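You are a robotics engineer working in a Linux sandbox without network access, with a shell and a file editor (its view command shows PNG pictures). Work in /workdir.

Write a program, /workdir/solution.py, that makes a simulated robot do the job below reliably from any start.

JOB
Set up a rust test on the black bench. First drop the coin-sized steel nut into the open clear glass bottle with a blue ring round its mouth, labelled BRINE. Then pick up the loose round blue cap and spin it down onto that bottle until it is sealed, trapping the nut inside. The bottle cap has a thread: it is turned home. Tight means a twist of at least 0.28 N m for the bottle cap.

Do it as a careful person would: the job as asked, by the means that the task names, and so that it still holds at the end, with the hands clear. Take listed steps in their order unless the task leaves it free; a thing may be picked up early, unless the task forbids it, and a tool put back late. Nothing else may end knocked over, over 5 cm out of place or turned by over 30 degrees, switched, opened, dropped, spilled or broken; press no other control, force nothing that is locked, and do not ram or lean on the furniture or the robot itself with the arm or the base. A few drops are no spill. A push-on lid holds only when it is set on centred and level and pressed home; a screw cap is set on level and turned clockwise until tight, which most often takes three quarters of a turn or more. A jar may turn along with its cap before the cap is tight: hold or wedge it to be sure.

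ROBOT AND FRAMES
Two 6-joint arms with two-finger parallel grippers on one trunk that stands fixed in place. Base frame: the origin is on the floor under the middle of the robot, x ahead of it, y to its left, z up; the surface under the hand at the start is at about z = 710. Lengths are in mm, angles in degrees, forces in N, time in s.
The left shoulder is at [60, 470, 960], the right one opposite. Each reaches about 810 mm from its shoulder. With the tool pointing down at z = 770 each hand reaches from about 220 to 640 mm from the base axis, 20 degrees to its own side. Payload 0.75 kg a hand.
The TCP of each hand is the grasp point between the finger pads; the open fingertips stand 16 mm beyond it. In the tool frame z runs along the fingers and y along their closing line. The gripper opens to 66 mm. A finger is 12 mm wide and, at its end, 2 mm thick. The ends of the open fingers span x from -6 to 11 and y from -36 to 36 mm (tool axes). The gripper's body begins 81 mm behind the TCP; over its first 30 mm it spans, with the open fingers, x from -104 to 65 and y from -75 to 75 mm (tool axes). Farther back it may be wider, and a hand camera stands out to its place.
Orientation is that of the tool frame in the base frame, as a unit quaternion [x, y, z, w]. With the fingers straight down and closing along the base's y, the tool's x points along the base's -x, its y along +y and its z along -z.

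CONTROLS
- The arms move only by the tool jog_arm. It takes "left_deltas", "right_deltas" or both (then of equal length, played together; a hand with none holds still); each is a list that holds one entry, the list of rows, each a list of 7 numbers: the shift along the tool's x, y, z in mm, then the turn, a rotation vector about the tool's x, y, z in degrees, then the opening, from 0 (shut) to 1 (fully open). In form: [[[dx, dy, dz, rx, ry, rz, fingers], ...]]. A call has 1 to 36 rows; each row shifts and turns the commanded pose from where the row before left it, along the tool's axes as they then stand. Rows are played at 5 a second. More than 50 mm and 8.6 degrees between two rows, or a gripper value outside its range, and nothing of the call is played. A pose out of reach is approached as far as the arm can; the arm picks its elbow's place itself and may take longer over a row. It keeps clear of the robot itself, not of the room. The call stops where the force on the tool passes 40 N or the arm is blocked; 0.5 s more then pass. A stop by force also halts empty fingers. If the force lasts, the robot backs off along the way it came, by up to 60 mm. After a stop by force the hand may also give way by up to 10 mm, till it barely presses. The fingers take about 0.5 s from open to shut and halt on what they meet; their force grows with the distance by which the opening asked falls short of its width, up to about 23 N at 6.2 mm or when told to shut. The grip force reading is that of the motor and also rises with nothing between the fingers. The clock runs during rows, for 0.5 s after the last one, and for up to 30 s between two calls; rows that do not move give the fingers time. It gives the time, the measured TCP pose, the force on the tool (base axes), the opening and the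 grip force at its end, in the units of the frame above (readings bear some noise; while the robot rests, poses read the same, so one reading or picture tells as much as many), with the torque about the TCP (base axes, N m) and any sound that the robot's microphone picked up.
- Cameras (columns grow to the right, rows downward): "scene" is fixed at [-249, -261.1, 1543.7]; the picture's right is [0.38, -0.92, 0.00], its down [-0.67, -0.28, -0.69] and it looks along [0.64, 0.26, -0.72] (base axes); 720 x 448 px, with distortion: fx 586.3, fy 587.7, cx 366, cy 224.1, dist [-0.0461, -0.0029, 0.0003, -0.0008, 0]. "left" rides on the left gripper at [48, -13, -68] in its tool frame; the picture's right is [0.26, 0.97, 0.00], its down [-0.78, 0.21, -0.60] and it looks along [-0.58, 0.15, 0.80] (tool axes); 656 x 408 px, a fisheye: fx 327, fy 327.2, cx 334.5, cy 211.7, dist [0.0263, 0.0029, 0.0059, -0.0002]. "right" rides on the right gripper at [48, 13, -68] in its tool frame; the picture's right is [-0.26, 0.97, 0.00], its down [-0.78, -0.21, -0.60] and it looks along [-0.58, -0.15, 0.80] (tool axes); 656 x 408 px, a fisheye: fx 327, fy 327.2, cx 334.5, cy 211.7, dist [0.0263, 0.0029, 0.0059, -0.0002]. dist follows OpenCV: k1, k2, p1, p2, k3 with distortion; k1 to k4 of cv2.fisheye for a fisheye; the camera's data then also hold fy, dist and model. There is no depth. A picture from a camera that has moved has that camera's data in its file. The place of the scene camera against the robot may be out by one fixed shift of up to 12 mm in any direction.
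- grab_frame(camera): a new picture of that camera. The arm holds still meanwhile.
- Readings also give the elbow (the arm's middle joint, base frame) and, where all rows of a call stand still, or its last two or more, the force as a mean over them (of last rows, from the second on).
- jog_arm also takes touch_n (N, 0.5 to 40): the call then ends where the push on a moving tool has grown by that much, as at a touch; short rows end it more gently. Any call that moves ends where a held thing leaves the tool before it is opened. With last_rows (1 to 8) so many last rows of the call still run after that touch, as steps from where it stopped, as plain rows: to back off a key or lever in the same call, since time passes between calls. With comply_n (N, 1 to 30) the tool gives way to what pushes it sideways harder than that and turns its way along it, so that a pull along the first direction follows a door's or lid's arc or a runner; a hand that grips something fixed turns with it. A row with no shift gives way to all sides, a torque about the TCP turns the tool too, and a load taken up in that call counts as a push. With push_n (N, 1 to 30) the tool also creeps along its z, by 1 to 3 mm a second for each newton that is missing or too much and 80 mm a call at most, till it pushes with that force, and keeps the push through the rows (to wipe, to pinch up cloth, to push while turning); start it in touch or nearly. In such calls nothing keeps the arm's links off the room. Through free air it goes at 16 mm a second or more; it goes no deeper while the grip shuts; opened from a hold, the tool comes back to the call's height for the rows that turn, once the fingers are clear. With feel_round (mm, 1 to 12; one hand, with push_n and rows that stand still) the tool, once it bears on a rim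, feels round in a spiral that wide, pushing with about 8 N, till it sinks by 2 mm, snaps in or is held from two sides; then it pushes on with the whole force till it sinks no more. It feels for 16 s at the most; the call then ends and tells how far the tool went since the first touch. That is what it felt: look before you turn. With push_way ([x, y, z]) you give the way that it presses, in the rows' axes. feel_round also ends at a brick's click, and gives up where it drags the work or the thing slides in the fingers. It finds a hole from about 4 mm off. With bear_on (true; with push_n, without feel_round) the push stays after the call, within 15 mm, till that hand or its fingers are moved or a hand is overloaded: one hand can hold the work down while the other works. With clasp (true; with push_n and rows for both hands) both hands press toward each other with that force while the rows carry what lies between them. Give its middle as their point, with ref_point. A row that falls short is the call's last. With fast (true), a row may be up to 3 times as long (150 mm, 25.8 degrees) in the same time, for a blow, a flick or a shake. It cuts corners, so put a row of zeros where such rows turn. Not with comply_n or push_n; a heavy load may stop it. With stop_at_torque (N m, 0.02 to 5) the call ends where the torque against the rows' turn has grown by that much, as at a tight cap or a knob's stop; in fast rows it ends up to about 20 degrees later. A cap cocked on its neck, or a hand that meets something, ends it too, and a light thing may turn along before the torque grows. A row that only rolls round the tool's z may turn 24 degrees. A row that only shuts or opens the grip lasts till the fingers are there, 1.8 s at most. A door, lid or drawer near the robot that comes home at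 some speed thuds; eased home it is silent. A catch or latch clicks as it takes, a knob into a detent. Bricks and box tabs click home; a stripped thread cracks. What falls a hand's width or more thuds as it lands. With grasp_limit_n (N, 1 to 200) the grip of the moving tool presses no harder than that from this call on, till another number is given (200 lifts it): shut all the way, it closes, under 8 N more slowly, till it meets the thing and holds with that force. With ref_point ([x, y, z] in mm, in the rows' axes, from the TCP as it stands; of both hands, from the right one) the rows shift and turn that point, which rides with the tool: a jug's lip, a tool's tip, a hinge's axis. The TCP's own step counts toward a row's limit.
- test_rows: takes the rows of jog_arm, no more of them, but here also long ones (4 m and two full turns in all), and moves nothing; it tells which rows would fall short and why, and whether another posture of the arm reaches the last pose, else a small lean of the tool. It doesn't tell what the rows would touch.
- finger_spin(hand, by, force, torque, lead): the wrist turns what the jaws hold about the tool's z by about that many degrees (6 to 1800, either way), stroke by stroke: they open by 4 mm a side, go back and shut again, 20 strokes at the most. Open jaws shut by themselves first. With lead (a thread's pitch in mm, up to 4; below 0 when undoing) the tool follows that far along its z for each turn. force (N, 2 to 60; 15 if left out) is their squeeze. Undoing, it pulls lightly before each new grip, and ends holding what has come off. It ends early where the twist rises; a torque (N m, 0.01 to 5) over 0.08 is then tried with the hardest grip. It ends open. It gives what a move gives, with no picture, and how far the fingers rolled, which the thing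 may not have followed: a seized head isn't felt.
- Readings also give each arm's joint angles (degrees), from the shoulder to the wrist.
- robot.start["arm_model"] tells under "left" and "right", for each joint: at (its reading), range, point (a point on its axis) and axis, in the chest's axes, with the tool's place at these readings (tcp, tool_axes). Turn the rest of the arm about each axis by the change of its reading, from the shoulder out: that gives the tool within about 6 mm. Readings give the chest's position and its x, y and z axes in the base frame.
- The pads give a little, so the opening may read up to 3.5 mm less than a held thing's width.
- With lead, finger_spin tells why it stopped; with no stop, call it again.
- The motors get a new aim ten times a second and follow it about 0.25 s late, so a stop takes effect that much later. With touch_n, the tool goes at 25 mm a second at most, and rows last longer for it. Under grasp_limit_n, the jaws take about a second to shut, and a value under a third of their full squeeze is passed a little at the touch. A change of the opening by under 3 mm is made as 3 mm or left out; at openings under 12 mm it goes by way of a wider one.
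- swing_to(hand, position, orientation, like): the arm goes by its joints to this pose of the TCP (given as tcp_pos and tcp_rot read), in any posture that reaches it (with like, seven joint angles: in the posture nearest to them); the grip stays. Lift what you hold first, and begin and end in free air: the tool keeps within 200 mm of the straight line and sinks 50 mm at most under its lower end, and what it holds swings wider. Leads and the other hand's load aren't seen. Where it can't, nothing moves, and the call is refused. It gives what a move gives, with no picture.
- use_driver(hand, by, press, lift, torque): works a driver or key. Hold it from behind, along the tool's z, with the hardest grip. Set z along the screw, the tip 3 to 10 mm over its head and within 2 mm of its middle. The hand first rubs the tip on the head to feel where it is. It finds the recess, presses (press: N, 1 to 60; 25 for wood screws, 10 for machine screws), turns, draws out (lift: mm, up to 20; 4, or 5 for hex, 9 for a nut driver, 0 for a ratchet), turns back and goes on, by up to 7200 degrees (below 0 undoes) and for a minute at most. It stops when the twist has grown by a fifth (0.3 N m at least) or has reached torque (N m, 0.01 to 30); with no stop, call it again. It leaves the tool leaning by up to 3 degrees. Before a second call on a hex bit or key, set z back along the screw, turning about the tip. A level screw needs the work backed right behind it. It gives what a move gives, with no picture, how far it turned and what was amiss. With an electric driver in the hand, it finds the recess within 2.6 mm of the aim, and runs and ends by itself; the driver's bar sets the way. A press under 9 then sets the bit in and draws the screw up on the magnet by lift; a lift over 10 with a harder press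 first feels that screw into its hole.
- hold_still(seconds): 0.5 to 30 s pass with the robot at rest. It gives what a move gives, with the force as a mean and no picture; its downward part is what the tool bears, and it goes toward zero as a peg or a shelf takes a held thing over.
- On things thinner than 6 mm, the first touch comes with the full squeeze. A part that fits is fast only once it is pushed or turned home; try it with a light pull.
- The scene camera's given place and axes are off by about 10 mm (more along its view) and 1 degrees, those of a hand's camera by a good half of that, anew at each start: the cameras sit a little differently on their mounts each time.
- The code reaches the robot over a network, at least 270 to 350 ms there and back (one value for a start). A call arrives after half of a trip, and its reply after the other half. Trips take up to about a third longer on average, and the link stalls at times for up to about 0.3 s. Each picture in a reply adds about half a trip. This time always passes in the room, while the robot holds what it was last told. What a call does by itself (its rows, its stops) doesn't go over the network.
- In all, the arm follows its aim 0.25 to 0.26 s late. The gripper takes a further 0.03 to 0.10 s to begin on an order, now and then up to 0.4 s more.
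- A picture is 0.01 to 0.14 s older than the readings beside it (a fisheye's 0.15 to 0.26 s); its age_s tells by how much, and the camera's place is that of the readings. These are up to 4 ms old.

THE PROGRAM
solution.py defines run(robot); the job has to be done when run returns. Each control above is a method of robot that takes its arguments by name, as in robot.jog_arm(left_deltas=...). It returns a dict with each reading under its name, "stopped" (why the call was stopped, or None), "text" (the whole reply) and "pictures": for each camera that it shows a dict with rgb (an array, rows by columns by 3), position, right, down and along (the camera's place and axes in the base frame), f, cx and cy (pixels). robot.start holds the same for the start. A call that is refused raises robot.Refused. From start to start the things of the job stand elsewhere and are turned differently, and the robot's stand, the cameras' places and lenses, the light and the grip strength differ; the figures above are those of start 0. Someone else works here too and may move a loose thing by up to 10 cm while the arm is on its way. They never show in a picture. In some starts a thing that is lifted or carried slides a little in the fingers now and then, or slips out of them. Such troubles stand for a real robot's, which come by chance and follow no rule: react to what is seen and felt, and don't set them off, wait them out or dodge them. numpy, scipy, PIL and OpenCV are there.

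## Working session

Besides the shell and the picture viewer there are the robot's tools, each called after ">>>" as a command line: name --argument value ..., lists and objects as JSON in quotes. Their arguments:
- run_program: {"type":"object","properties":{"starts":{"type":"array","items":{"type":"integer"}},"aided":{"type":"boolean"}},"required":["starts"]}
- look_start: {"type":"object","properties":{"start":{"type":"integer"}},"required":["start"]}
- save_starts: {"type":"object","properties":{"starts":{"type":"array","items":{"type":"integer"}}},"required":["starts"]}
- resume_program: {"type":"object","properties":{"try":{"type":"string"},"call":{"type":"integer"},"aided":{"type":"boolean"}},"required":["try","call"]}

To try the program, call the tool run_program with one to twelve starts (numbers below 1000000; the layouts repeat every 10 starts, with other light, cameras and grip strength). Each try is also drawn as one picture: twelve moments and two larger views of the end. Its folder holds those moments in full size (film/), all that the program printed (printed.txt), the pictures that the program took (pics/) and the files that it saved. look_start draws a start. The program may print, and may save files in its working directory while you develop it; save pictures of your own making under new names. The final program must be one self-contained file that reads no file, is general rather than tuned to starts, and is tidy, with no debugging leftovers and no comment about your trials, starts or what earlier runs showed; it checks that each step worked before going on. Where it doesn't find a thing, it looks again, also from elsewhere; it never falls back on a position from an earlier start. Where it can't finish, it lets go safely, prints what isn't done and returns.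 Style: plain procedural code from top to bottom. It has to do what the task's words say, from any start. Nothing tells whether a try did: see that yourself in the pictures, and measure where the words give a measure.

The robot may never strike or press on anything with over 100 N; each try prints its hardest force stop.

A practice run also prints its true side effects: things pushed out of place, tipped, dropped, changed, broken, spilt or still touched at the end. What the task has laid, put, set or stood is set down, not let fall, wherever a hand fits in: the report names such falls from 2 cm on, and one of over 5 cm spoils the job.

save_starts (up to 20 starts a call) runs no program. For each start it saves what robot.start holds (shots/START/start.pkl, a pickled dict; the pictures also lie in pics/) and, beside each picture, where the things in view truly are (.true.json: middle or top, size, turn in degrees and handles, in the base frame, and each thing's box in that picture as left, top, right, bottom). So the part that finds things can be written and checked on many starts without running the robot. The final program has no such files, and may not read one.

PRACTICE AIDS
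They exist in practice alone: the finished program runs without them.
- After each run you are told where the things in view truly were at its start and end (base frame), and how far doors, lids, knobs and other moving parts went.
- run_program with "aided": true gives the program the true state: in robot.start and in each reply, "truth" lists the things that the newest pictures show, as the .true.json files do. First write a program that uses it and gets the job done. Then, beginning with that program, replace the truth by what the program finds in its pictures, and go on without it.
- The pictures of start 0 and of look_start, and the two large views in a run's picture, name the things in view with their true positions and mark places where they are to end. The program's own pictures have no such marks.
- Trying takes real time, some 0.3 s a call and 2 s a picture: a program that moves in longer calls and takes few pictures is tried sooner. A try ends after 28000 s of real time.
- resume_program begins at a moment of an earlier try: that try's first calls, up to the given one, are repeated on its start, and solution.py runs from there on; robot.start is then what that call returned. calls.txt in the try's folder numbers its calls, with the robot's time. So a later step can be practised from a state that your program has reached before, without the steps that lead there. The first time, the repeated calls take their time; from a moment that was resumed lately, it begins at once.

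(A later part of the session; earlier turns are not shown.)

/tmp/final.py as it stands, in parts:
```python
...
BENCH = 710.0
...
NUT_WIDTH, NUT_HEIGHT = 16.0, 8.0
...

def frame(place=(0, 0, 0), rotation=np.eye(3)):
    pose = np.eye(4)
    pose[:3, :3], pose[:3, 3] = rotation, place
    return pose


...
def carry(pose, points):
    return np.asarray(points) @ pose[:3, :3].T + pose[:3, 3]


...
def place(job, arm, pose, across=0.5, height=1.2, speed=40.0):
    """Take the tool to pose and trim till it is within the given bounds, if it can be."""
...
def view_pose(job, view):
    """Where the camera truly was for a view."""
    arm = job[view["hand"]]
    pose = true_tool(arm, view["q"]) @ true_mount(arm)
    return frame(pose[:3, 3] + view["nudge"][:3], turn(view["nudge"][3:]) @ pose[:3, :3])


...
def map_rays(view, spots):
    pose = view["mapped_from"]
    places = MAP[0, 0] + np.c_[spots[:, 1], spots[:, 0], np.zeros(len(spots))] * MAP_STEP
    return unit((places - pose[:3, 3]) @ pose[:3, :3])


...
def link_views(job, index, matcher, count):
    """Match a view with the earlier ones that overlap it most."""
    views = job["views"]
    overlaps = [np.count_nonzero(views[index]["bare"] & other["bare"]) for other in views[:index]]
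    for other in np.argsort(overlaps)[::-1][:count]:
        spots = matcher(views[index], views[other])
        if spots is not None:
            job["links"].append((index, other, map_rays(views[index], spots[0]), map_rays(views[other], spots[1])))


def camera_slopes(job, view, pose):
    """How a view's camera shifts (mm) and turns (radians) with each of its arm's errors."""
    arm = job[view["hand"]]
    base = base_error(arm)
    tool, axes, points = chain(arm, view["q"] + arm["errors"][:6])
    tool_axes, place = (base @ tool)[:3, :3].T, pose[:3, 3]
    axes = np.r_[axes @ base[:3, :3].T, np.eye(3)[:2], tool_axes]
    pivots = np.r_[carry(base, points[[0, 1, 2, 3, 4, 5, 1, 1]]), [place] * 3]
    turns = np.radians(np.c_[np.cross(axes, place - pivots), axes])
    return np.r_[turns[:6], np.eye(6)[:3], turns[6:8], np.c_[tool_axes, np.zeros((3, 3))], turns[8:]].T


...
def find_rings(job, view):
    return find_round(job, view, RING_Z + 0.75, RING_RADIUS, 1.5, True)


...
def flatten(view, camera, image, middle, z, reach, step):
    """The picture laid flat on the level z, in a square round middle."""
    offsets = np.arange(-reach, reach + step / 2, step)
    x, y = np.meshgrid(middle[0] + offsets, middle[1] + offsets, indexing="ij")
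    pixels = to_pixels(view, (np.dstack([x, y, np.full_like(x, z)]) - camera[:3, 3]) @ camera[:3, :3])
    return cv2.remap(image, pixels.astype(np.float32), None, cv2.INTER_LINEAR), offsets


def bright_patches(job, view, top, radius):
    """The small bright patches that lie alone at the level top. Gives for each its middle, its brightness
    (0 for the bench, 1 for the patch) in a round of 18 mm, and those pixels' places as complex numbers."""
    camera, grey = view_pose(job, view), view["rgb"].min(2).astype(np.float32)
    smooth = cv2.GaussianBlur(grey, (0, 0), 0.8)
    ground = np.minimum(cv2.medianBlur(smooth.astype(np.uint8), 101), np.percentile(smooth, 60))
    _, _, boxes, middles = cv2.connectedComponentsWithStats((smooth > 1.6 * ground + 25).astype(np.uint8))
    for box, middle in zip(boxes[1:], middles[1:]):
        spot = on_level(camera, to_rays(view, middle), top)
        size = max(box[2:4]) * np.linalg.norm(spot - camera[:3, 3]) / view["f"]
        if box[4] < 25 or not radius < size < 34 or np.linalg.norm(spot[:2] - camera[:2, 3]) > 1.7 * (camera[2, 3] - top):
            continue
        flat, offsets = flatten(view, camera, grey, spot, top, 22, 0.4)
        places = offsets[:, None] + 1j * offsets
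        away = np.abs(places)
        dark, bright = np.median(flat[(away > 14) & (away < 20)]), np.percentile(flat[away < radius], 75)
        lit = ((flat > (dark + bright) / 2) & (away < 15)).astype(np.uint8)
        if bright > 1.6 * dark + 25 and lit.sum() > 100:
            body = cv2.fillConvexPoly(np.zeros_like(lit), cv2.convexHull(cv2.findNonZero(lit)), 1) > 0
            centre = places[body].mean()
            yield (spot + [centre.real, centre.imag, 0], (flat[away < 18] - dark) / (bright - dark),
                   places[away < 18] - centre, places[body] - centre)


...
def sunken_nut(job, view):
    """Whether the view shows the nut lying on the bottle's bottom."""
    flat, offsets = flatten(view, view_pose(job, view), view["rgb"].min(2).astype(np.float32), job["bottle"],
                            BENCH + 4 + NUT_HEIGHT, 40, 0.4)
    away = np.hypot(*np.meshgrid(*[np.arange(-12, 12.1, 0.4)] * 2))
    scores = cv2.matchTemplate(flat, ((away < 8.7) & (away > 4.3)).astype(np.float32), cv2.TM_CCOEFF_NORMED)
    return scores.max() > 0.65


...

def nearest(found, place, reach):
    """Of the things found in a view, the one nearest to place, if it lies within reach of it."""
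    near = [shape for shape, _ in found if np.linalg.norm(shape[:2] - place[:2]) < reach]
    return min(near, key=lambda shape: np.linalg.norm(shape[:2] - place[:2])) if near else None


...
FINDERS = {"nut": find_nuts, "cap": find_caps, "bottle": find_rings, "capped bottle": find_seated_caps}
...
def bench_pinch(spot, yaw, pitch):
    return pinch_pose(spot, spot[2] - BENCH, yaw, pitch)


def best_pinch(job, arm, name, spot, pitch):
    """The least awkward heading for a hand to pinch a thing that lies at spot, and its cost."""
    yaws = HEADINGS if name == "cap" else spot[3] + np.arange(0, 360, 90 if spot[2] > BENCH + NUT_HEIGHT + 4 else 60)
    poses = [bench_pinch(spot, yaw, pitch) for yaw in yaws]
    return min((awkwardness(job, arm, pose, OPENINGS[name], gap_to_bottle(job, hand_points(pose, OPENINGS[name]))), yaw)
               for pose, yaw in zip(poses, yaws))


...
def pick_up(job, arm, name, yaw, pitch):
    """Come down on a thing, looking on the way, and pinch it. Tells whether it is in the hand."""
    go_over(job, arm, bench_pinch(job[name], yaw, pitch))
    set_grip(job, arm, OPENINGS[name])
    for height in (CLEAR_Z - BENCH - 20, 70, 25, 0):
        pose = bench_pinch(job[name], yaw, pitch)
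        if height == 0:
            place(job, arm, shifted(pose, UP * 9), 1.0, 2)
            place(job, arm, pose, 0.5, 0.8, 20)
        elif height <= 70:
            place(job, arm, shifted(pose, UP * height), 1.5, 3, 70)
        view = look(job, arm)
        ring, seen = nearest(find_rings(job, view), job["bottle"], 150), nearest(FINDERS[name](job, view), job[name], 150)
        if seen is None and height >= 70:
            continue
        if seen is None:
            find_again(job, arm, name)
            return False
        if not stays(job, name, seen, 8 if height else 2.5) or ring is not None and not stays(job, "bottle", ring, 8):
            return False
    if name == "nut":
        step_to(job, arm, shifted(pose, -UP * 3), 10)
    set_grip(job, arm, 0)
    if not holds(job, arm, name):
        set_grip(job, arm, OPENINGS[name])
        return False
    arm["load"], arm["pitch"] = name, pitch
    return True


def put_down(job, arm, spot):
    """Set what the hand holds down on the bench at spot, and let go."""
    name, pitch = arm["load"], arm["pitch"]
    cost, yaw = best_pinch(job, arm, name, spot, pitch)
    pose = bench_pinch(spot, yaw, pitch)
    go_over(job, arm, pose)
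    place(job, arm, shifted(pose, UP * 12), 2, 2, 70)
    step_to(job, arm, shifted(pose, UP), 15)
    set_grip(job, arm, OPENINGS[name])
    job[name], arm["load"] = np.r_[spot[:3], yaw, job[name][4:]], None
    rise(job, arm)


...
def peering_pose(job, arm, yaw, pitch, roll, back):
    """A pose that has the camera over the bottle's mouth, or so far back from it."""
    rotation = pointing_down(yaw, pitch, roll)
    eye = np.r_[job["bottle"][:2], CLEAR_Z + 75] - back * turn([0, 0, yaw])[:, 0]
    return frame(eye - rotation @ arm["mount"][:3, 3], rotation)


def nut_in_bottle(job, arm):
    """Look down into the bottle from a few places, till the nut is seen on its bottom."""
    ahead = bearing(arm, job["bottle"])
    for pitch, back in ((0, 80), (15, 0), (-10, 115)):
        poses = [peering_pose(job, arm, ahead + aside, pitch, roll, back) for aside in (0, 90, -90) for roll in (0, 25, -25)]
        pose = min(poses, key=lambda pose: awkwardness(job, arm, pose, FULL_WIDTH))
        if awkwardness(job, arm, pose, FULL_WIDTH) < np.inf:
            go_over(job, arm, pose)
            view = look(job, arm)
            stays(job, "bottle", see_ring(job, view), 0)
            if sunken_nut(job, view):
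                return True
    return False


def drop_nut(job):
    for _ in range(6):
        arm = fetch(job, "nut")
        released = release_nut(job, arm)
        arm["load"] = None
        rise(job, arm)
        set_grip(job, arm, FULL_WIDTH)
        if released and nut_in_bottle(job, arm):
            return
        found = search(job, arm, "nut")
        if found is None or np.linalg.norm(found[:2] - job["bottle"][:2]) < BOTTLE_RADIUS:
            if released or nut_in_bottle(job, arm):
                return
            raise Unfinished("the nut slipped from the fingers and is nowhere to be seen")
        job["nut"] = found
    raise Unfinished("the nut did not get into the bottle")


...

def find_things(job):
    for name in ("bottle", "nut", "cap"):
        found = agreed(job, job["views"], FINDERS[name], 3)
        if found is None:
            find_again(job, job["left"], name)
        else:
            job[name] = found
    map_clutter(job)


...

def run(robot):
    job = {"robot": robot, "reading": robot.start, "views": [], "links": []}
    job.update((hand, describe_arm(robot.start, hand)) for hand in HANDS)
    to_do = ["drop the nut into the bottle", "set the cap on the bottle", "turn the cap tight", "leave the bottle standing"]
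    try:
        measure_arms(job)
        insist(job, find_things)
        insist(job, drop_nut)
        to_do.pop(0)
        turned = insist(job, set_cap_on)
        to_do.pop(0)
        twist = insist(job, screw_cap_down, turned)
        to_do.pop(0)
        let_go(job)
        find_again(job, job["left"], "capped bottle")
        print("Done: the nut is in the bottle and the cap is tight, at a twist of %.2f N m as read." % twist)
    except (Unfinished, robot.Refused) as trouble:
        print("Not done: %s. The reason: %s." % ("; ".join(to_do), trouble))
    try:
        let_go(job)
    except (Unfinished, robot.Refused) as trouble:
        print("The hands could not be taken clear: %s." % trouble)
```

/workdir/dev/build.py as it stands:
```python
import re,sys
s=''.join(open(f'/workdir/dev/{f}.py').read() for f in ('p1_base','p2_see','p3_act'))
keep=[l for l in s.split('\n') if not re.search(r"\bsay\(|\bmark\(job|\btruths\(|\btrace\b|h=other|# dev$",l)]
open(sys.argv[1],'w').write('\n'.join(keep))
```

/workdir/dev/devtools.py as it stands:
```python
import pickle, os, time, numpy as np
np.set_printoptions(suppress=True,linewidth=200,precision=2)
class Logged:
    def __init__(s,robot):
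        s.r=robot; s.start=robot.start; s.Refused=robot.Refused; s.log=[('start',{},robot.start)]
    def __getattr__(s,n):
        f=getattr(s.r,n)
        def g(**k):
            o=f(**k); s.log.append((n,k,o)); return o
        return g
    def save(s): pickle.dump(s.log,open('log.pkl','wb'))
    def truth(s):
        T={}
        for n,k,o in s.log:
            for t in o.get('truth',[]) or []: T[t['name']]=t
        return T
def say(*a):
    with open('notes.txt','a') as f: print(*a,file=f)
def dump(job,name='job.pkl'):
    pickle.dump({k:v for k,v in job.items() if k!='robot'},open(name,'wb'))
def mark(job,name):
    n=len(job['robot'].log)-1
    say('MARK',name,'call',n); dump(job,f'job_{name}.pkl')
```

```bash
cd /workdir && cp -r dev /tmp/dev_backup_031 && python3 - <<'EOF'
import re
def sub(path, old, new):
    s=open(path).read()
    assert s.count(old)==1, (path, old, s.count(old))
    open(path,'w').write(s.replace(old,new))
p1,p2,p3='dev/p1_base.py','dev/p2_see.py','dev/p3_act.py'
sub(p1,'''def frame(place=(0, 0, 0), rotation=np.eye(3)):
    pose = np.eye(4)
    pose[:3, :3], pose[:3, 3] = rotation, place
''','''def frame(origin=(0, 0, 0), rotation=np.eye(3)):
    pose = np.eye(4)
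    pose[:3, :3], pose[:3, 3] = rotation, origin
''')
sub(p1,'''    overlaps = [np.count_nonzero(views[index]["bare"] & other["bare"]) for other in views[:index]]
    for other in np.argsort(overlaps)[::-1][:count]:
        spots = matcher(views[index], views[other])
        if spots is not None:
            job["links"].append((index, other, map_rays(views[index], spots[0]), map_rays(views[other], spots[1])))
''','''    overlaps = [np.count_nonzero(views[index]["bare"] & view["bare"]) for view in views[:index]]
    for earlier in np.argsort(overlaps)[::-1][:count]:
        spots = matcher(views[index], views[earlier])
        if spots is not None:
            job["links"].append((index, earlier, map_rays(views[index], spots[0]), map_rays(views[earlier], spots[1])))
''')
sub(p1,'''    tool_axes, place = (base @ tool)[:3, :3].T, pose[:3, 3]
    axes = np.r_[axes @ base[:3, :3].T, np.eye(3)[:2], tool_axes]
    pivots = np.r_[carry(base, points[[0, 1, 2, 3, 4, 5, 1, 1]]), [place] * 3]
    turns = np.radians(np.c_[np.cross(axes, place - pivots), axes])
''','''    tool_axes, eye = (base @ tool)[:3, :3].T, pose[:3, 3]
    axes = np.r_[axes @ base[:3, :3].T, np.eye(3)[:2], tool_axes]
    pivots = np.r_[carry(base, points[[0, 1, 2, 3, 4, 5, 1, 1]]), [eye] * 3]
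    turns = np.radians(np.c_[np.cross(axes, eye - pivots), axes])
''')
sub(p2,'''        if box[4] < 25 or not radius < size < 34 or np.linalg.norm(spot[:2] - camera[:2, 3]) > 1.7 * (camera[2, 3] - top):
''','''        far = np.linalg.norm(spot[:2] - camera[:2, 3]) > 1.7 * (camera[2, 3] - top)
        if far or box[4] < 25 or not radius < size < 34:
''')
sub(p2,'''    flat, offsets = flatten(view, view_pose(job, view), view["rgb"].min(2).astype(np.float32), job["bottle"],
                            BENCH + 4 + NUT_HEIGHT, 40, 0.4)
''','''    flat, _ = flatten(view, view_pose(job, view), view["rgb"].min(2).astype(np.float32), job["bottle"],
                      BENCH + 4 + NUT_HEIGHT, 40, 0.4)
''')
sub(p2,'''def nearest(found, place, reach):
    """Of the things found in a view, the one nearest to place, if it lies within reach of it."""
    near = [shape for shape, _ in found if np.linalg.norm(shape[:2] - place[:2]) < reach]
    return min(near, key=lambda shape: np.linalg.norm(shape[:2] - place[:2])) if near else None
''','''def nearest(found, spot, reach):
    """Of the things found in a view, the one nearest to spot, if it lies within reach of it."""
    near = [shape for shape, _ in found if np.linalg.norm(shape[:2] - spot[:2]) < reach]
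    return min(near, key=lambda shape: np.linalg.norm(shape[:2] - spot[:2])) if near else None
''')
sub(p3,'''        ring, seen = nearest(find_rings(job, view), job["bottle"], 150), nearest(FINDERS[name](job, view), job[name], 150)
''','''        ring = nearest(find_rings(job, view), job["bottle"], 150)
        seen = nearest(FINDERS[name](job, view), job[name], 150)
''')
sub(p3,'''    cost, yaw = best_pinch(job, arm, name, spot, pitch)
    pose = bench_pinch(spot, yaw, pitch)
''','''    _, yaw = best_pinch(job, arm, name, spot, pitch)
    pose = bench_pinch(spot, yaw, pitch)
''')
sub(p3,'''        poses = [peering_pose(job, arm, ahead + aside, pitch, roll, back) for aside in (0, 90, -90) for roll in (0, 25, -25)]
''','''        poses = [peering_pose(job, arm, ahead + aside, pitch, roll, back)
                 for aside in (0, 90, -90) for roll in (0, 25, -25)]
''')
sub(p3,'''def drop_nut(job):
''','''def drop_nut(job):
    """Get the nut into the bottle. It is there if it is seen there, or was let go over the mouth and is nowhere else."""
''')
sub(p3,'''def find_things(job):
''','''def find_things(job):
    """Find the bottle, the nut and the cap in the views taken so far, and note what else is on the bench."""
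''')
sub(p3,'''def run(robot):
''','''def run(robot):
    """Do the whole job, and leave the hands open and clear whatever comes of it."""
''')
sub(p3,'''    to_do = ["drop the nut into the bottle", "set the cap on the bottle", "turn the cap tight", "leave the bottle standing"]
''','''    to_do = ["drop the nut into the bottle", "set the cap on the bottle", "turn the cap tight",
             "leave the bottle standing"]
''')
EOF
grep -n "place=" dev/p*.py dev/devtools.py | head
python3 dev/build.py /tmp/final.py && awk 'length>120{print FILENAME": "FNR": "length}' /tmp/final.py; python3 -m pyflakes /tmp/final.py 2>&1 | head; python3 -m py_compile /tmp/final.py && wc -l /tmp/final.py
```

```text
/tmp/final.py: 1157: 121
python3.13: No module named pyflakes
1475 /tmp/final.py
```

```bash
cd /workdir && python3 - <<'EOF'
p='dev/p3_act.py'
s=open(p).read()
old='''    """Get the nut into the bottle. It is there if it is seen there, or was let go over the mouth and is nowhere else."""
'''
new='''    """Get the nut into the bottle. It is in if it is seen there, or was let go over it and is nowhere else."""
'''
assert old in s
open(p,'w').write(s.replace(old,new))
EOF
python3 dev/build.py /workdir/solution.py && awk 'length>120{print FILENAME": "FNR": "length}' solution.py; python3 -m py_compile solution.py && grep -n -i -E "truth|say\(|mark\(|trace|open\(|import " solution.py; tail -45 solution.py
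```

```text
6:import cv2
7:import numpy as np
8:from scipy.optimize import least_squares
9:from scipy.spatial import cKDTree
10:from scipy.spatial.transform import Rotation


def let_go(job):
    """Set down what is still held, free the bottle and take both hands away."""
    for arm in sorted((job[hand] for hand in HANDS), key=is_level):
        if arm["load"] and holds(job, arm, arm["load"]):
            put_down(job, arm, job[arm["load"]])
        release(job, arm)
        park(job, arm)


def insist(job, step, *arguments):
    """Do a step of the job. Where an arm is held up, free both hands and begin the step anew."""
    for _ in range(2):
        try:
            return step(job, *arguments)
        except Blocked:
            let_go(job)
    return step(job, *arguments)


def run(robot):
    """Do the whole job, and leave the hands open and clear whatever comes of it."""
    job = {"robot": robot, "reading": robot.start, "views": [], "links": []}
    job.update((hand, describe_arm(robot.start, hand)) for hand in HANDS)
    to_do = ["drop the nut into the bottle", "set the cap on the bottle", "turn the cap tight",
             "leave the bottle standing"]
    try:
        measure_arms(job)
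        insist(job, find_things)
        insist(job, drop_nut)
        to_do.pop(0)
        turned = insist(job, set_cap_on)
        to_do.pop(0)
        twist = insist(job, screw_cap_down, turned)
        to_do.pop(0)
        let_go(job)
        find_again(job, job["left"], "capped bottle")
        print("Done: the nut is in the bottle and the cap is tight, at a twist of %.2f N m as read." % twist)
    except (Unfinished, robot.Refused) as trouble:
        print("Not done: %s. The reason: %s." % ("; ".join(to_do), trouble))
    try:
        let_go(job)
    except (Unfinished, robot.Refused) as trouble:
        print("The hands could not be taken clear: %s." % trouble)
```

>>> run_program --starts '[100,101,102,103,104,105,106,107,108,109]' --aided false

```text
start 100: the program ran to its end; ended at 628 s after 286 calls; force stops 0; side effects: none; picture: runs/032_start100/film.png
truly, at the start (base frame, mm): nut middle [319.0, -261.0, 714.0], turned -38.0 degrees; lab bottle middle [279.0, -83.0, 780.0], turned 129.0 degrees; bottle cap middle [300.0, 70.0, 718.0], turned -90.0 degrees; marker cap middle [476.0, 46.0, 718.0], turned -176.0 degrees; marker pen middle [471.0, 97.0, 719.0], turned -176.0 degrees; stirrer plate stir dial middle [573.0, 5.0, 760.0], turned to 0.0 degrees (shut 0.0, open 180.0); conical flask middle [530.0, -120.0, 782.0], turned -90.0 degrees; stirrer plate heat dial middle [573.0, 95.0, 760.0], turned to 270.0 degrees (shut 270.0, open 0.0); petri dish middle [500.0, -240.0, 717.0], turned -90.0 degrees; small lab beaker middle [561.0, 221.0, 748.0], turned -120.0 degrees; pad of report forms middle [490.0, -390.0, 714.0], turned -85.0 degrees; medium lab beaker middle [510.0, 310.0, 757.0], turned -80.0 degrees
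truly, at the end (base frame, mm): lab bottle middle [276.0, -83.0, 780.0], turned 128.0 degrees; bottle cap middle [276.0, -83.0, 846.0], turned 11.0 degrees; medium lab beaker middle [510.0, 310.0, 757.0], turned -80.0 degrees; first strip end middle [470.0, 404.0, 711.0], turned to 0.0 degrees (shut 0.0, open 90.0); pad of report forms middle [490.0, -390.0, 714.0], turned -85.0 degrees; petri dish middle [500.0, -240.0, 717.0], turned -90.0 degrees; small lab beaker middle [561.0, 221.0, 748.0], turned -120.0 degrees; aluminium strip middle [470.0, 454.0, 711.0], turned -90.0 degrees; second strip end middle [501.0, 419.0, 711.0], turned to 0.0 degrees (shut 0.0, open 90.0); blue bottle cap middle [660.0, 350.0, 878.0], turned -90.0 degrees; marker pen middle [471.0, 97.0, 719.0], turned -176.0 degrees; conical flask middle [530.0, -120.0, 782.0], turned -90.0 degrees; third strip end middle [538.0, 407.0, 711.0], turned to 0.0 degrees (shut 0.0, open 90.0); aluminium strip middle [501.0, 469.0, 711.0], turned -90.0 degrees; aluminium strip middle [538.0, 457.0, 711.0], turned -90.0 degrees; spent specimen piece middle [465.0, 525.0, 711.0], turned -180.0 degrees
truly, parts that move: stirrer plate stir dial turns from 0 (shut) to 180 (open) degrees: 0 at the start, 0 to 0 on the way, 0 at the end; stirrer plate heat dial turns from 270 (shut) to 0 (open) degrees: 270 at the start, 270 to 270 on the way, 270 at the end; first strip end turns from 0 (shut) to 90 (open) degrees: 0 at the start, 0 to 0 on the way, 0 at the end; second strip end turns from 0 (shut) to 90 (open) degrees: 0 at the start, 0 to 0 on the way, 0 at the end; third strip end turns from 0 (shut) to 90 (open) degrees: 0 at the start, 0 to 0 on the way, 0 at the end; green buffer plunger slides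 from 0 (shut) to 19 (open) mm: -0 at the start, -0 to -0 on the way, -0 at the end; fourth strip end turns from 0 (shut) to 90 (open) degrees: 0 at the start, 0 to 0 on the way, 0 at the end; lab balance tare button slides from 0 (shut) to 2 (open) mm: -0 at the start, -0 to -0 on the way, -0 at the end
Done: the nut is in the bottle and the cap is tight, at a twist of 0.56 N m as read.

start 101: the program ran to its end; ended at 582 s after 273 calls; force stops 0; side effects: none; picture: runs/032_start101/film.png
truly, at the start (base frame, mm): nut middle [317.0, -183.0, 714.0], turned 170.0 degrees; lab bottle middle [257.0, -18.0, 780.0], turned 13.0 degrees; bottle cap middle [300.0, 120.0, 718.0], turned -90.0 degrees; marker pen middle [471.0, 147.0, 719.0], turned -176.0 degrees; marker cap middle [476.0, 96.0, 718.0], turned -176.0 degrees; stirrer plate heat dial middle [573.0, 145.0, 760.0], turned to 270.0 degrees (shut 270.0, open 0.0); stirrer plate stir dial middle [573.0, 55.0, 760.0], turned to 0.0 degrees (shut 0.0, open 180.0); conical flask middle [530.0, -70.0, 782.0], turned -90.0 degrees; small lab beaker middle [561.0, 271.0, 748.0], turned -120.0 degrees; medium lab beaker middle [510.0, 360.0, 757.0], turned -80.0 degrees; petri dish middle [500.0, -190.0, 717.0], turned -90.0 degrees; pad of report forms middle [490.0, -340.0, 714.0], turned -85.0 degrees
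truly, at the end (base frame, mm): lab bottle middle [256.0, -19.0, 780.0], turned 13.0 degrees; bottle cap middle [256.0, -19.0, 846.0], turned 27.0 degrees; medium lab beaker middle [510.0, 360.0, 757.0], turned -80.0 degrees; pad of report forms middle [490.0, -340.0, 714.0], turned -85.0 degrees; marker pen middle [471.0, 147.0, 719.0], turned -176.0 degrees; petri dish middle [500.0, -190.0, 717.0], turned -90.0 degrees; small lab beaker middle [561.0, 271.0, 748.0], turned -120.0 degrees; first strip end middle [470.0, 454.0, 711.0], turned to 0.0 degrees (shut 0.0, open 90.0); blue bottle cap middle [660.0, 400.0, 878.0], turned -90.0 degrees; second strip end middle [501.0, 469.0, 711.0], turned to 0.0 degrees (shut 0.0, open 90.0); marker cap middle [476.0, 96.0, 718.0], turned -176.0 degrees; aluminium strip middle [470.0, 504.0, 711.0], turned -90.0 degrees; stirrer plate heat dial middle [573.0, 145.0, 760.0], turned to 270.0 degrees (shut 270.0, open 0.0); conical flask middle [530.0, -70.0, 782.0], turned -90.0 degrees; third strip end middle [538.0, 457.0, 711.0], turned to 0.0 degrees (shut 0.0, open 90.0); lab balance tare button middle [641.0, -350.0, 771.0], slid to -0.0 (shut 0.0, open 2.0)
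truly, parts that move: stirrer plate heat dial turns from 270 (shut) to 0 (open) degrees: 270 at the start, 270 to 270 on the way, 270 at the end; stirrer plate stir dial turns from 0 (shut) to 180 (open) degrees: 0 at the start, 0 to 0 on the way, 0 at the end; first strip end turns from 0 (shut) to 90 (open) degrees: 0 at the start, 0 to 0 on the way, 0 at the end; second strip end turns from 0 (shut) to 90 (open) degrees: 0 at the start, 0 to 0 on the way, 0 at the end; third strip end turns from 0 (shut) to 90 (open) degrees: 0 at the start, 0 to 0 on the way, 0 at the end; lab balance tare button slides from 0 (shut) to 2 (open) mm: -0 at the start, -0 to -0 on the way, -0 at the end; lab balance side door slides from 0 (shut) to 108 (open) mm: 0 at the start, 0 to 0 on the way, 0 at the end
Done: the nut is in the bottle and the cap is tight, at a twist of 0.61 N m as read.

start 102: the program ran to its end; ended at 635 s after 292 calls; force stops 0; side effects: none; picture: runs/032_start102/film.png
truly, at the start (base frame, mm): nut middle [476.0, -195.0, 714.0], turned -100.0 degrees; lab bottle middle [323.0, -117.0, 780.0], turned 156.0 degrees; bottle cap middle [350.0, 70.0, 718.0], turned -90.0 degrees; marker cap middle [526.0, 46.0, 718.0], turned -176.0 degrees; marker pen middle [521.0, 97.0, 719.0], turned -176.0 degrees; stirrer plate stir dial middle [623.0, 5.0, 760.0], turned to 0.0 degrees (shut 0.0, open 180.0); conical flask middle [580.0, -120.0, 782.0], turned -90.0 degrees; stirrer plate heat dial middle [623.0, 95.0, 760.0], turned to 270.0 degrees (shut 270.0, open 0.0); small lab beaker middle [611.0, 221.0, 748.0], turned -120.0 degrees; petri dish middle [550.0, -240.0, 717.0], turned -90.0 degrees; medium lab beaker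 middle [560.0, 310.0, 757.0], turned -80.0 degrees
truly, at the end (base frame, mm): lab bottle middle [315.0, -124.0, 780.0], turned 146.0 degrees; bottle cap middle [315.0, -124.0, 846.0], turned -7.0 degrees; medium lab beaker middle [560.0, 310.0, 757.0], turned -80.0 degrees; first strip end middle [520.0, 404.0, 711.0], turned to 0.0 degrees (shut 0.0, open 90.0); pad of report forms middle [540.0, -390.0, 714.0], turned -85.0 degrees; petri dish middle [550.0, -240.0, 717.0], turned -90.0 degrees; aluminium strip middle [520.0, 454.0, 711.0], turned -90.0 degrees; second strip end middle [551.0, 419.0, 711.0], turned to 0.0 degrees (shut 0.0, open 90.0); marker pen middle [521.0, 97.0, 719.0], turned -176.0 degrees; small lab beaker middle [611.0, 221.0, 748.0], turned -120.0 degrees; aluminium strip middle [551.0, 469.0, 711.0], turned -90.0 degrees; conical flask middle [580.0, -120.0, 782.0], turned -90.0 degrees; third strip end middle [588.0, 407.0, 711.0], turned to 0.0 degrees (shut 0.0, open 90.0); blue bottle cap middle [710.0, 350.0, 878.0], turned -90.0 degrees; spent specimen piece middle [515.0, 525.0, 711.0], turned 180.0 degrees; green buffer plunger middle [530.0, 587.0, 764.0], slid to -0.0 (shut 0.0, open 19.0)
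truly, parts that move: stirrer plate stir dial turns from 0 (shut) to 180 (open) degrees: 0 at the start, 0 to 0 on the way, 0 at the end; stirrer plate heat dial turns from 270 (shut) to 0 (open) degrees: 270 at the start, 270 to 270 on the way, 270 at the end; first strip end turns from 0 (shut) to 90 (open) degrees: 0 at the start, 0 to 0 on the way, 0 at the end; second strip end turns from 0 (shut) to 90 (open) degrees: 0 at the start, 0 to 0 on the way, 0 at the end; third strip end turns from 0 (shut) to 90 (open) degrees: 0 at the start, 0 to 0 on the way, 0 at the end; green buffer plunger slides from 0 (shut) to 19 (open) mm: -0 at the start, -0 to -0 on the way, -0 at the end; fourth strip end turns from 0 (shut) to 90 (open) degrees: 0 at the start, 0 to 0 on the way, 0 at the end; lab balance tare button slides from 0 (shut) to 2 (open) mm: -0 at the start, -0 to -0 on the way, -0 at the end
Done: the nut is in the bottle and the cap is tight, at a twist of 0.65 N m as read.

start 103: the program ran to its end; ended at 618 s after 282 calls; force stops 0; side effects: none; picture: runs/032_start103/film.png
truly, at the start (base frame, mm): nut middle [264.0, -193.0, 714.0], turned -150.0 degrees; lab bottle middle [414.0, 62.0, 780.0], turned -101.0 degrees; bottle cap middle [300.0, 170.0, 718.0], turned -90.0 degrees; marker pen middle [471.0, 197.0, 719.0], turned -176.0 degrees; marker cap middle [476.0, 146.0, 718.0], turned -176.0 degrees; stirrer plate heat dial middle [573.0, 195.0, 760.0], turned to 270.0 degrees (shut 270.0, open 0.0); stirrer plate stir dial middle [573.0, 105.0, 760.0], turned to 0.0 degrees (shut 0.0, open 180.0); small lab beaker middle [561.0, 321.0, 748.0], turned -120.0 degrees; medium lab beaker middle [510.0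, 410.0, 757.0], turned -80.0 degrees; conical flask middle [530.0, -20.0, 782.0], turned -90.0 degrees; blue bottle cap middle [660.0, 450.0, 878.0], turned -90.0 degrees; petri dish middle [500.0, -140.0, 717.0], turned -90.0 degrees
truly, at the end (base frame, mm): lab bottle middle [414.0, 61.0, 780.0], turned -103.0 degrees; bottle cap middle [414.0, 61.0, 846.0], turned 62.0 degrees; pad of report forms middle [490.0, -290.0, 714.0], turned -85.0 degrees; marker pen middle [471.0, 197.0, 719.0], turned -176.0 degrees; medium lab beaker middle [510.0, 410.0, 757.0], turned -80.0 degrees; small lab beaker middle [561.0, 321.0, 748.0], turned -120.0 degrees; marker cap middle [476.0, 146.0, 718.0], turned -176.0 degrees; petri dish middle [500.0, -140.0, 717.0], turned -90.0 degrees; stirrer plate heat dial middle [573.0, 195.0, 760.0], turned to 270.0 degrees (shut 270.0, open 0.0); first strip end middle [470.0, 504.0, 711.0], turned to 0.0 degrees (shut 0.0, open 90.0); lab balance tare button middle [641.0, -300.0, 771.0], slid to -0.0 (shut 0.0, open 2.0); stirrer plate stir dial middle [573.0, 105.0, 760.0], turned to 0.0 degrees (shut 0.0, open 180.0); second strip end middle [501.0, 519.0, 711.0], turned to 0.0 degrees (shut 0.0, open 90.0); conical flask middle [530.0, -20.0, 782.0], turned -90.0 degrees
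truly, parts that move: stirrer plate heat dial turns from 270 (shut) to 0 (open) degrees: 270 at the start, 270 to 270 on the way, 270 at the end; stirrer plate stir dial turns from 0 (shut) to 180 (open) degrees: 0 at the start, 0 to 0 on the way, 0 at the end; first strip end turns from 0 (shut) to 90 (open) degrees: 0 at the start, 0 to 0 on the way, 0 at the end; second strip end turns from 0 (shut) to 90 (open) degrees: 0 at the start, 0 to 0 on the way, 0 at the end; lab balance tare button slides from 0 (shut) to 2 (open) mm: -0 at the start, -0 to -0 on the way, -0 at the end; third strip end turns from 0 (shut) to 90 (open) degrees: 0 at the start, 0 to 0 on the way, 0 at the end; lab balance side door slides from 0 (shut) to 108 (open) mm: 0 at the start, 0 to 0 on the way, 0 at the end
Done: the nut is in the bottle and the cap is tight, at a twist of 0.61 N m as read.

start 104: the program ran to its end; ended at 895 s after 400 calls; force stops 0; side effects: none; picture: runs/032_start104/film.png
truly, at the start (base frame, mm): nut middle [427.0, -74.0, 714.0], turned -165.0 degrees; lab bottle middle [291.0, -2.0, 780.0], turned 120.0 degrees; bottle cap middle [300.0, 120.0, 718.0], turned -90.0 degrees; marker pen middle [471.0, 147.0, 719.0], turned -176.0 degrees; stirrer plate heat dial middle [573.0, 145.0, 760.0], turned to 270.0 degrees (shut 270.0, open 0.0); conical flask middle [530.0, -70.0, 782.0], turned -90.0 degrees; marker cap middle [476.0, 96.0, 718.0], turned -176.0 degrees; medium lab beaker middle [510.0, 360.0, 757.0], turned -80.0 degrees; small lab beaker middle [561.0, 271.0, 748.0], turned -120.0 degrees; petri dish middle [500.0, -190.0, 717.0], turned -90.0 degrees; blue bottle cap middle [660.0, 400.0, 878.0],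 turned -90.0 degrees; pad of report forms middle [490.0, -340.0, 714.0], turned -85.0 degrees; first strip end middle [470.0, 454.0, 711.0], turned to 0.0 degrees (shut 0.0, open 90.0); water bottle middle [660.0, 400.0, 796.0], turned -90.0 degrees; measuring cylinder middle [700.0, -90.0, 835.0], turned -90.0 degrees; second strip end middle [501.0, 469.0, 711.0], turned to 0.0 degrees (shut 0.0, open 90.0)
truly, at the end (base frame, mm): lab bottle middle [292.0, 1.0, 780.0], turned 114.0 degrees; bottle cap middle [292.0, 1.0, 846.0], turned -81.0 degrees; medium lab beaker middle [510.0, 360.0, 757.0], turned -80.0 degrees; marker pen middle [471.0, 147.0, 719.0], turned -176.0 degrees; pad of report forms middle [490.0, -340.0, 714.0], turned -85.0 degrees; small lab beaker middle [561.0, 271.0, 748.0], turned -120.0 degrees; petri dish middle [500.0, -190.0, 717.0], turned -90.0 degrees; marker cap middle [476.0, 96.0, 718.0], turned -176.0 degrees; stirrer plate heat dial middle [573.0, 145.0, 760.0], turned to 270.0 degrees (shut 270.0, open 0.0); aluminium strip middle [470.0, 504.0, 711.0], turned -90.0 degrees; conical flask middle [530.0, -70.0, 782.0], turned -90.0 degrees; lab balance tare button middle [641.0, -350.0, 771.0], slid to -0.0 (shut 0.0, open 2.0); water bottle middle [660.0, 400.0, 796.0], turned -90.0 degrees; stirrer plate stir dial middle [573.0, 55.0, 760.0], turned to 0.0 degrees (shut 0.0, open 180.0); spent specimen piece middle [465.0, 575.0, 711.0], turned -180.0 degrees
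truly, parts that move: stirrer plate heat dial turns from 270 (shut) to 0 (open) degrees: 270 at the start, 270 to 270 on the way, 270 at the end; first strip end turns from 0 (shut) to 90 (open) degrees: 0 at the start, 0 to 0 on the way, 0 at the end; second strip end turns from 0 (shut) to 90 (open) degrees: 0 at the start, 0 to 0 on the way, 0 at the end; third strip end turns from 0 (shut) to 90 (open) degrees: 0 at the start, 0 to 0 on the way, 0 at the end; fourth strip end turns from 0 (shut) to 90 (open) degrees: 0 at the start, 0 to 0 on the way, 0 at the end; stirrer plate stir dial turns from 0 (shut) to 180 (open) degrees: 0 at the start, 0 to 0 on the way, 0 at the end; lab balance tare button slides from 0 (shut) to 2 (open) mm: -0 at the start, -0 to -0 on the way, -0 at the end; lab balance side door slides from 0 (shut) to 108 (open) mm: 0 at the start, 0 to 0 on the way, 0 at the end
Done: the nut is in the bottle and the cap is tight, at a twist of 0.64 N m as read.

start 105: the program ran to its end; ended at 724 s after 331 calls; force stops 0; side effects: none; picture: runs/032_start105/film.png
truly, at the start (base frame, mm): nut middle [412.0, -125.0, 714.0], turned -175.0 degrees; lab bottle middle [430.0, -10.0, 780.0], turned 106.0 degrees; bottle cap middle [300.0, 170.0, 718.0], turned -90.0 degrees; marker pen middle [471.0, 197.0, 719.0], turned -176.0 degrees; marker cap middle [476.0, 146.0, 718.0], turned -176.0 degrees; petri dish middle [500.0, -140.0, 717.0], turned -90.0 degrees; conical flask middle [530.0, -20.0, 782.0], turned -90.0 degrees; stirrer plate heat dial middle [573.0, 195.0, 760.0], turned to 270.0 degrees (shut 270.0, open 0.0); stirrer plate stir dial middle [573.0, 105.0, 760.0], turned to 0.0 degrees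 (shut 0.0, open 180.0); pad of report forms middle [490.0, -290.0, 714.0], turned -85.0 degrees; small lab beaker middle [561.0, 321.0, 748.0], turned -120.0 degrees; medium lab beaker middle [510.0, 410.0, 757.0], turned -80.0 degrees; lab balance tare button middle [641.0, -300.0, 771.0], slid to -0.0 (shut 0.0, open 2.0)
truly, at the end (base frame, mm): lab bottle middle [430.0, -9.0, 780.0], turned 106.0 degrees; marker pen middle [471.0, 197.0, 719.0], turned -176.0 degrees; medium lab beaker middle [510.0, 410.0, 757.0], turned -80.0 degrees; pad of report forms middle [490.0, -290.0, 714.0], turned -85.0 degrees; bottle cap middle [430.0, -9.0, 846.0], turned 65.0 degrees; small lab beaker middle [561.0, 321.0, 748.0], turned -120.0 degrees; marker cap middle [476.0, 146.0, 718.0], turned -176.0 degrees; stirrer plate heat dial middle [573.0, 195.0, 760.0], turned to 270.0 degrees (shut 270.0, open 0.0); petri dish middle [500.0, -140.0, 717.0], turned -90.0 degrees; stirrer plate stir dial middle [573.0, 105.0, 760.0], turned to 0.0 degrees (shut 0.0, open 180.0); lab balance tare button middle [641.0, -300.0, 771.0], slid to -0.0 (shut 0.0, open 2.0); conical flask middle [530.0, -20.0, 782.0], turned -90.0 degrees; water bottle middle [660.0, 450.0, 796.0], turned -90.0 degrees
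truly, parts that move: stirrer plate heat dial turns from 270 (shut) to 0 (open) degrees: 270 at the start, 270 to 270 on the way, 270 at the end; stirrer plate stir dial turns from 0 (shut) to 180 (open) degrees: 0 at the start, 0 to 0 on the way, 0 at the end; lab balance tare button slides from 0 (shut) to 2 (open) mm: -0 at the start, -0 to -0 on the way, -0 at the end; first strip end turns from 0 (shut) to 90 (open) degrees: 0 at the start, 0 to 0 on the way, 0 at the end; second strip end turns from 0 (shut) to 90 (open) degrees: 0 at the start, 0 to 0 on the way, 0 at the end; third strip end turns from 0 (shut) to 90 (open) degrees: 0 at the start, 0 to 0 on the way, 0 at the end; lab balance side door slides from 0 (shut) to 108 (open) mm: 0 at the start, 0 to 0 on the way, 0 at the end
Done: the nut is in the bottle and the cap is tight, at a twist of 0.57 N m as read.

start 106: the program ran to its end; ended at 825 s after 406 calls; force stops 0; side effects: none; picture: runs/032_start106/film.png
truly, at the start (base frame, mm): nut middle [450.0, -185.0, 714.0], turned 142.0 degrees; lab bottle middle [432.0, 16.0, 780.0], turned 75.0 degrees; bottle cap middle [350.0, 120.0, 718.0], turned -90.0 degrees; marker pen middle [521.0, 147.0, 719.0], turned -176.0 degrees; marker cap middle [526.0, 96.0, 718.0], turned -176.0 degrees
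truly, at the end (base frame, mm): lab bottle middle [439.0, 25.0, 780.0], turned 78.0 degrees; bottle cap middle [439.0, 25.0, 846.0], turned 54.0 degrees; medium lab beaker middle [560.0, 360.0, 757.0], turned -80.0 degrees; pad of report forms middle [540.0, -340.0, 714.0], turned -85.0 degrees; marker pen middle [521.0, 147.0, 719.0], turned -176.0 degrees; petri dish middle [550.0, -190.0, 717.0], turned -90.0 degrees; small lab beaker middle [611.0, 271.0, 748.0], turned -120.0 degrees; marker cap middle [526.0, 96.0, 718.0], turned -176.0 degrees; aluminium strip middle [520.0, 504.0, 711.0], turned -90.0 degrees; second strip end middle [551.0, 469.0, 711.0], turned to 0.0 degrees (shut 0.0, open 90.0); stirrer plate heat dial middle [623.0, 145.0, 760.0], turned to 270.0 degrees (shut 270.0, open 0.0); conical flask middle [580.0, -70.0, 782.0], turned -90.0 degrees; third strip end middle [588.0, 457.0, 711.0], turned to 0.0 degrees (shut 0.0, open 90.0); aluminium strip middle [551.0, 519.0, 711.0], turned -90.0 degrees
truly, parts that move: second strip end turns from 0 (shut) to 90 (open) degrees: 0 at the start, 0 to 0 on the way, 0 at the end; stirrer plate heat dial turns from 270 (shut) to 0 (open) degrees: 270 at the start, 270 to 270 on the way, 270 at the end; third strip end turns from 0 (shut) to 90 (open) degrees: 0 at the start, 0 to 0 on the way, 0 at the end; stirrer plate stir dial turns from 0 (shut) to 180 (open) degrees: 0 at the start, 0 to 0 on the way, 0 at the end; first strip end turns from 0 (shut) to 90 (open) degrees: 0 at the start, 0 to 0 on the way, 0 at the end; lab balance tare button slides from 0 (shut) to 2 (open) mm: -0 at the start, -0 to -0 on the way, -0 at the end; lab balance side door slides from 0 (shut) to 108 (open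) mm: 0 at the start, 0 to 0 on the way, 0 at the end
Done: the nut is in the bottle and the cap is tight, at a twist of 0.57 N m as read.

start 107: the program ran to its end; ended at 730 s after 336 calls; force stops 0; side effects: none; picture: runs/032_start107/film.png
truly, at the start (base frame, mm): nut middle [339.0, -185.0, 714.0], turned 46.0 degrees; lab bottle middle [352.0, -87.0, 780.0], turned 145.0 degrees; bottle cap middle [300.0, 120.0, 718.0], turned -90.0 degrees; marker cap middle [476.0, 96.0, 718.0], turned -176.0 degrees; marker pen middle [471.0, 147.0, 719.0], turned -176.0 degrees; stirrer plate stir dial middle [573.0, 55.0, 760.0], turned to 0.0 degrees (shut 0.0, open 180.0); stirrer plate heat dial middle [573.0, 145.0, 760.0], turned to 270.0 degrees (shut 270.0, open 0.0); conical flask middle [530.0, -70.0, 782.0], turned -90.0 degrees; small lab beaker middle [561.0, 271.0, 748.0], turned -120.0 degrees; petri dish middle [500.0, -190.0, 717.0], turned -90.0 degrees; medium lab beaker middle [510.0, 360.0, 757.0], turned -80.0 degrees; pad of report forms middle [490.0, -340.0, 714.0], turned -85.0 degrees
truly, at the end (base frame, mm): lab bottle middle [353.0, -87.0, 780.0], turned 149.0 degrees; bottle cap middle [353.0, -87.0, 846.0], turned 9.0 degrees; medium lab beaker middle [510.0, 360.0, 757.0], turned -80.0 degrees; pad of report forms middle [490.0, -340.0, 714.0], turned -85.0 degrees; marker pen middle [471.0, 147.0, 719.0], turned -176.0 degrees; small lab beaker middle [561.0, 271.0, 748.0], turned -120.0 degrees; first strip end middle [470.0, 454.0, 711.0], turned to 0.0 degrees (shut 0.0, open 90.0); petri dish middle [500.0, -190.0, 717.0], turned -90.0 degrees; blue bottle cap middle [660.0, 400.0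, 878.0], turned -90.0 degrees; second strip end middle [501.0, 469.0, 711.0], turned to 0.0 degrees (shut 0.0, open 90.0); marker cap middle [476.0, 96.0, 718.0], turned -176.0 degrees; aluminium strip middle [470.0, 504.0, 711.0], turned -90.0 degrees; stirrer plate heat dial middle [573.0, 145.0, 760.0], turned to 270.0 degrees (shut 270.0, open 0.0); third strip end middle [538.0, 457.0, 711.0], turned to 0.0 degrees (shut 0.0, open 90.0); conical flask middle [530.0, -70.0, 782.0], turned -90.0 degrees; aluminium strip middle [501.0, 519.0, 711.0], turned -90.0 degrees
truly, parts that move: stirrer plate stir dial turns from 0 (shut) to 180 (open) degrees: 0 at the start, 0 to 0 on the way, 0 at the end; stirrer plate heat dial turns from 270 (shut) to 0 (open) degrees: 270 at the start, 270 to 270 on the way, 270 at the end; first strip end turns from 0 (shut) to 90 (open) degrees: 0 at the start, 0 to 0 on the way, 0 at the end; second strip end turns from 0 (shut) to 90 (open) degrees: 0 at the start, 0 to 0 on the way, 0 at the end; third strip end turns from 0 (shut) to 90 (open) degrees: 0 at the start, 0 to 0 on the way, 0 at the end; lab balance tare button slides from 0 (shut) to 2 (open) mm: -0 at the start, -0 to -0 on the way, -0 at the end; lab balance side door slides from 0 (shut) to 108 (open) mm: 0 at the start, 0 to 0 on the way, 0 at the end
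Done: the nut is in the bottle and the cap is tight, at a twist of 0.56 N m as read.

start 108: the program ran to its end; ended at 656 s after 306 calls; force stops 0; side effects: none; picture: runs/032_start108/film.png
truly, at the start (base frame, mm): nut middle [383.0, -184.0, 714.0], turned -127.0 degrees; lab bottle middle [340.0, 6.0, 780.0], turned 95.0 degrees; bottle cap middle [350.0, 170.0, 718.0], turned -90.0 degrees; marker pen middle [521.0, 197.0, 719.0], turned -176.0 degrees; marker cap middle [526.0, 146.0, 718.0], turned -176.0 degrees; conical flask middle [580.0, -20.0, 782.0], turned -90.0 degrees; stirrer plate heat dial middle [623.0, 195.0, 760.0], turned to 270.0 degrees (shut 270.0, open 0.0); petri dish middle [550.0, -140.0, 717.0], turned -90.0 degrees; stirrer plate stir dial middle [623.0, 105.0, 760.0], turned to 0.0 degrees (shut 0.0, open 180.0); small lab beaker middle [611.0, 321.0, 748.0], turned -120.0 degrees; medium lab beaker middle [560.0, 410.0, 757.0], turned -80.0 degrees; pad of report forms middle [540.0, -290.0, 714.0], turned -85.0 degrees
truly, at the end (base frame, mm): lab bottle middle [341.0, 6.0, 780.0], turned 92.0 degrees; bottle cap middle [341.0, 6.0, 846.0], turned 14.0 degrees; marker pen middle [521.0, 197.0, 719.0], turned -176.0 degrees; pad of report forms middle [540.0, -290.0, 714.0], turned -85.0 degrees; medium lab beaker middle [560.0, 410.0, 757.0], turned -80.0 degrees; marker cap middle [526.0, 146.0, 718.0], turned -176.0 degrees; small lab beaker middle [611.0, 321.0, 748.0], turned -120.0 degrees; petri dish middle [550.0, -140.0, 717.0], turned -90.0 degrees; stirrer plate heat dial middle [623.0, 195.0, 760.0], turned to 270.0 degrees (shut 270.0, open 0.0); first strip end middle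 [520.0, 504.0, 711.0], turned to 0.0 degrees (shut 0.0, open 90.0); second strip end middle [551.0, 519.0, 711.0], turned to 0.0 degrees (shut 0.0, open 90.0); aluminium strip middle [520.0, 554.0, 711.0], turned -90.0 degrees
truly, parts that move: stirrer plate heat dial turns from 270 (shut) to 0 (open) degrees: 270 at the start, 270 to 270 on the way, 270 at the end; stirrer plate stir dial turns from 0 (shut) to 180 (open) degrees: 0 at the start, 0 to 0 on the way, 0 at the end; first strip end turns from 0 (shut) to 90 (open) degrees: 0 at the start, 0 to 0 on the way, 0 at the end; second strip end turns from 0 (shut) to 90 (open) degrees: 0 at the start, 0 to 0 on the way, 0 at the end; third strip end turns from 0 (shut) to 90 (open) degrees: 0 at the start, 0 to 0 on the way, 0 at the end; lab balance tare button slides from 0 (shut) to 2 (open) mm: -0 at the start, -0 to -0 on the way, -0 at the end; lab balance side door slides from 0 (shut) to 108 (open) mm: 0 at the start, 0 to 0 on the way, 0 at the end
Done: the nut is in the bottle and the cap is tight, at a twist of 0.58 N m as read.

start 109: the program ran to its end; ended at 592 s after 260 calls; force stops 0; side effects: none; picture: runs/032_start109/film.png
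truly, at the start (base frame, mm): nut middle [265.0, -170.0, 714.0], turned 62.0 degrees; lab bottle middle [398.0, -75.0, 780.0], turned 15.0 degrees; petri dish middle [500.0, -140.0, 717.0], turned -90.0 degrees; pad of report forms middle [490.0, -290.0, 714.0], turned -85.0 degrees; bottle cap middle [300.0, 170.0, 718.0], turned -90.0 degrees; conical flask middle [530.0, -20.0, 782.0], turned -90.0 degrees; lab balance tare button middle [641.0, -300.0, 771.0], slid to -0.0 (shut 0.0, open 2.0); marker cap middle [476.0, 146.0, 718.0], turned -176.0 degrees; marker pen middle [471.0, 197.0, 719.0], turned -176.0 degrees; stirrer plate stir dial middle [573.0, 105.0, 760.0], turned to 0.0 degrees (shut 0.0, open 180.0); measuring cylinder middle [700.0, -40.0, 835.0], turned -90.0 degrees; stirrer plate heat dial middle [573.0, 195.0, 760.0], turned to 270.0 degrees (shut 270.0, open 0.0); lab balance side door middle [760.0, -341.0, 902.0], slid to 0.0 (shut 0.0, open 108.0)
truly, at the end (base frame, mm): lab bottle middle [396.0, -74.0, 780.0], turned 14.0 degrees; bottle cap middle [396.0, -74.0, 846.0], turned 93.0 degrees; marker pen middle [471.0, 197.0, 719.0], turned -176.0 degrees; medium lab beaker middle [510.0, 410.0, 757.0], turned -80.0 degrees; pad of report forms middle [490.0, -290.0, 714.0], turned -85.0 degrees; marker cap middle [476.0, 146.0, 718.0], turned -176.0 degrees; small lab beaker middle [561.0, 321.0, 748.0], turned -120.0 degrees; stirrer plate heat dial middle [573.0, 195.0, 760.0], turned to 270.0 degrees (shut 270.0, open 0.0); first strip end middle [470.0, 504.0, 711.0], turned to 0.0 degrees (shut 0.0, open 90.0); petri dish middle [500.0, -140.0, 717.0], turned -90.0 degrees; blue bottle cap middle [660.0, 450.0, 878.0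], turned -90.0 degrees; stirrer plate stir dial middle [573.0, 105.0, 760.0], turned to 0.0 degrees (shut 0.0, open 180.0); second strip end middle [501.0, 519.0, 711.0], turned to 0.0 degrees (shut 0.0, open 90.0); lab balance tare button middle [641.0, -300.0, 771.0], slid to -0.0 (shut 0.0, open 2.0); aluminium strip middle [470.0, 554.0, 711.0], turned -90.0 degrees; third strip end middle [538.0, 507.0, 711.0], turned to 0.0 degrees (shut 0.0, open 90.0)
truly, parts that move: lab balance tare button slides from 0 (shut) to 2 (open) mm: -0 at the start, -0 to -0 on the way, -0 at the end; stirrer plate stir dial turns from 0 (shut) to 180 (open) degrees: 0 at the start, 0 to 0 on the way, 0 at the end; stirrer plate heat dial turns from 270 (shut) to 0 (open) degrees: 270 at the start, 270 to 270 on the way, 270 at the end; lab balance side door slides from 0 (shut) to 108 (open) mm: 0 at the start, 0 to 0 on the way, 0 at the end; first strip end turns from 0 (shut) to 90 (open) degrees: 0 at the start, 0 to 0 on the way, 0 at the end; second strip end turns from 0 (shut) to 90 (open) degrees: 0 at the start, 0 to 0 on the way, 0 at the end; third strip end turns from 0 (shut) to 90 (open) degrees: 0 at the start, 0 to 0 on the way, 0 at the end
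Done: the nut is in the bottle and the cap is tight, at a twist of 0.62 N m as read.
```

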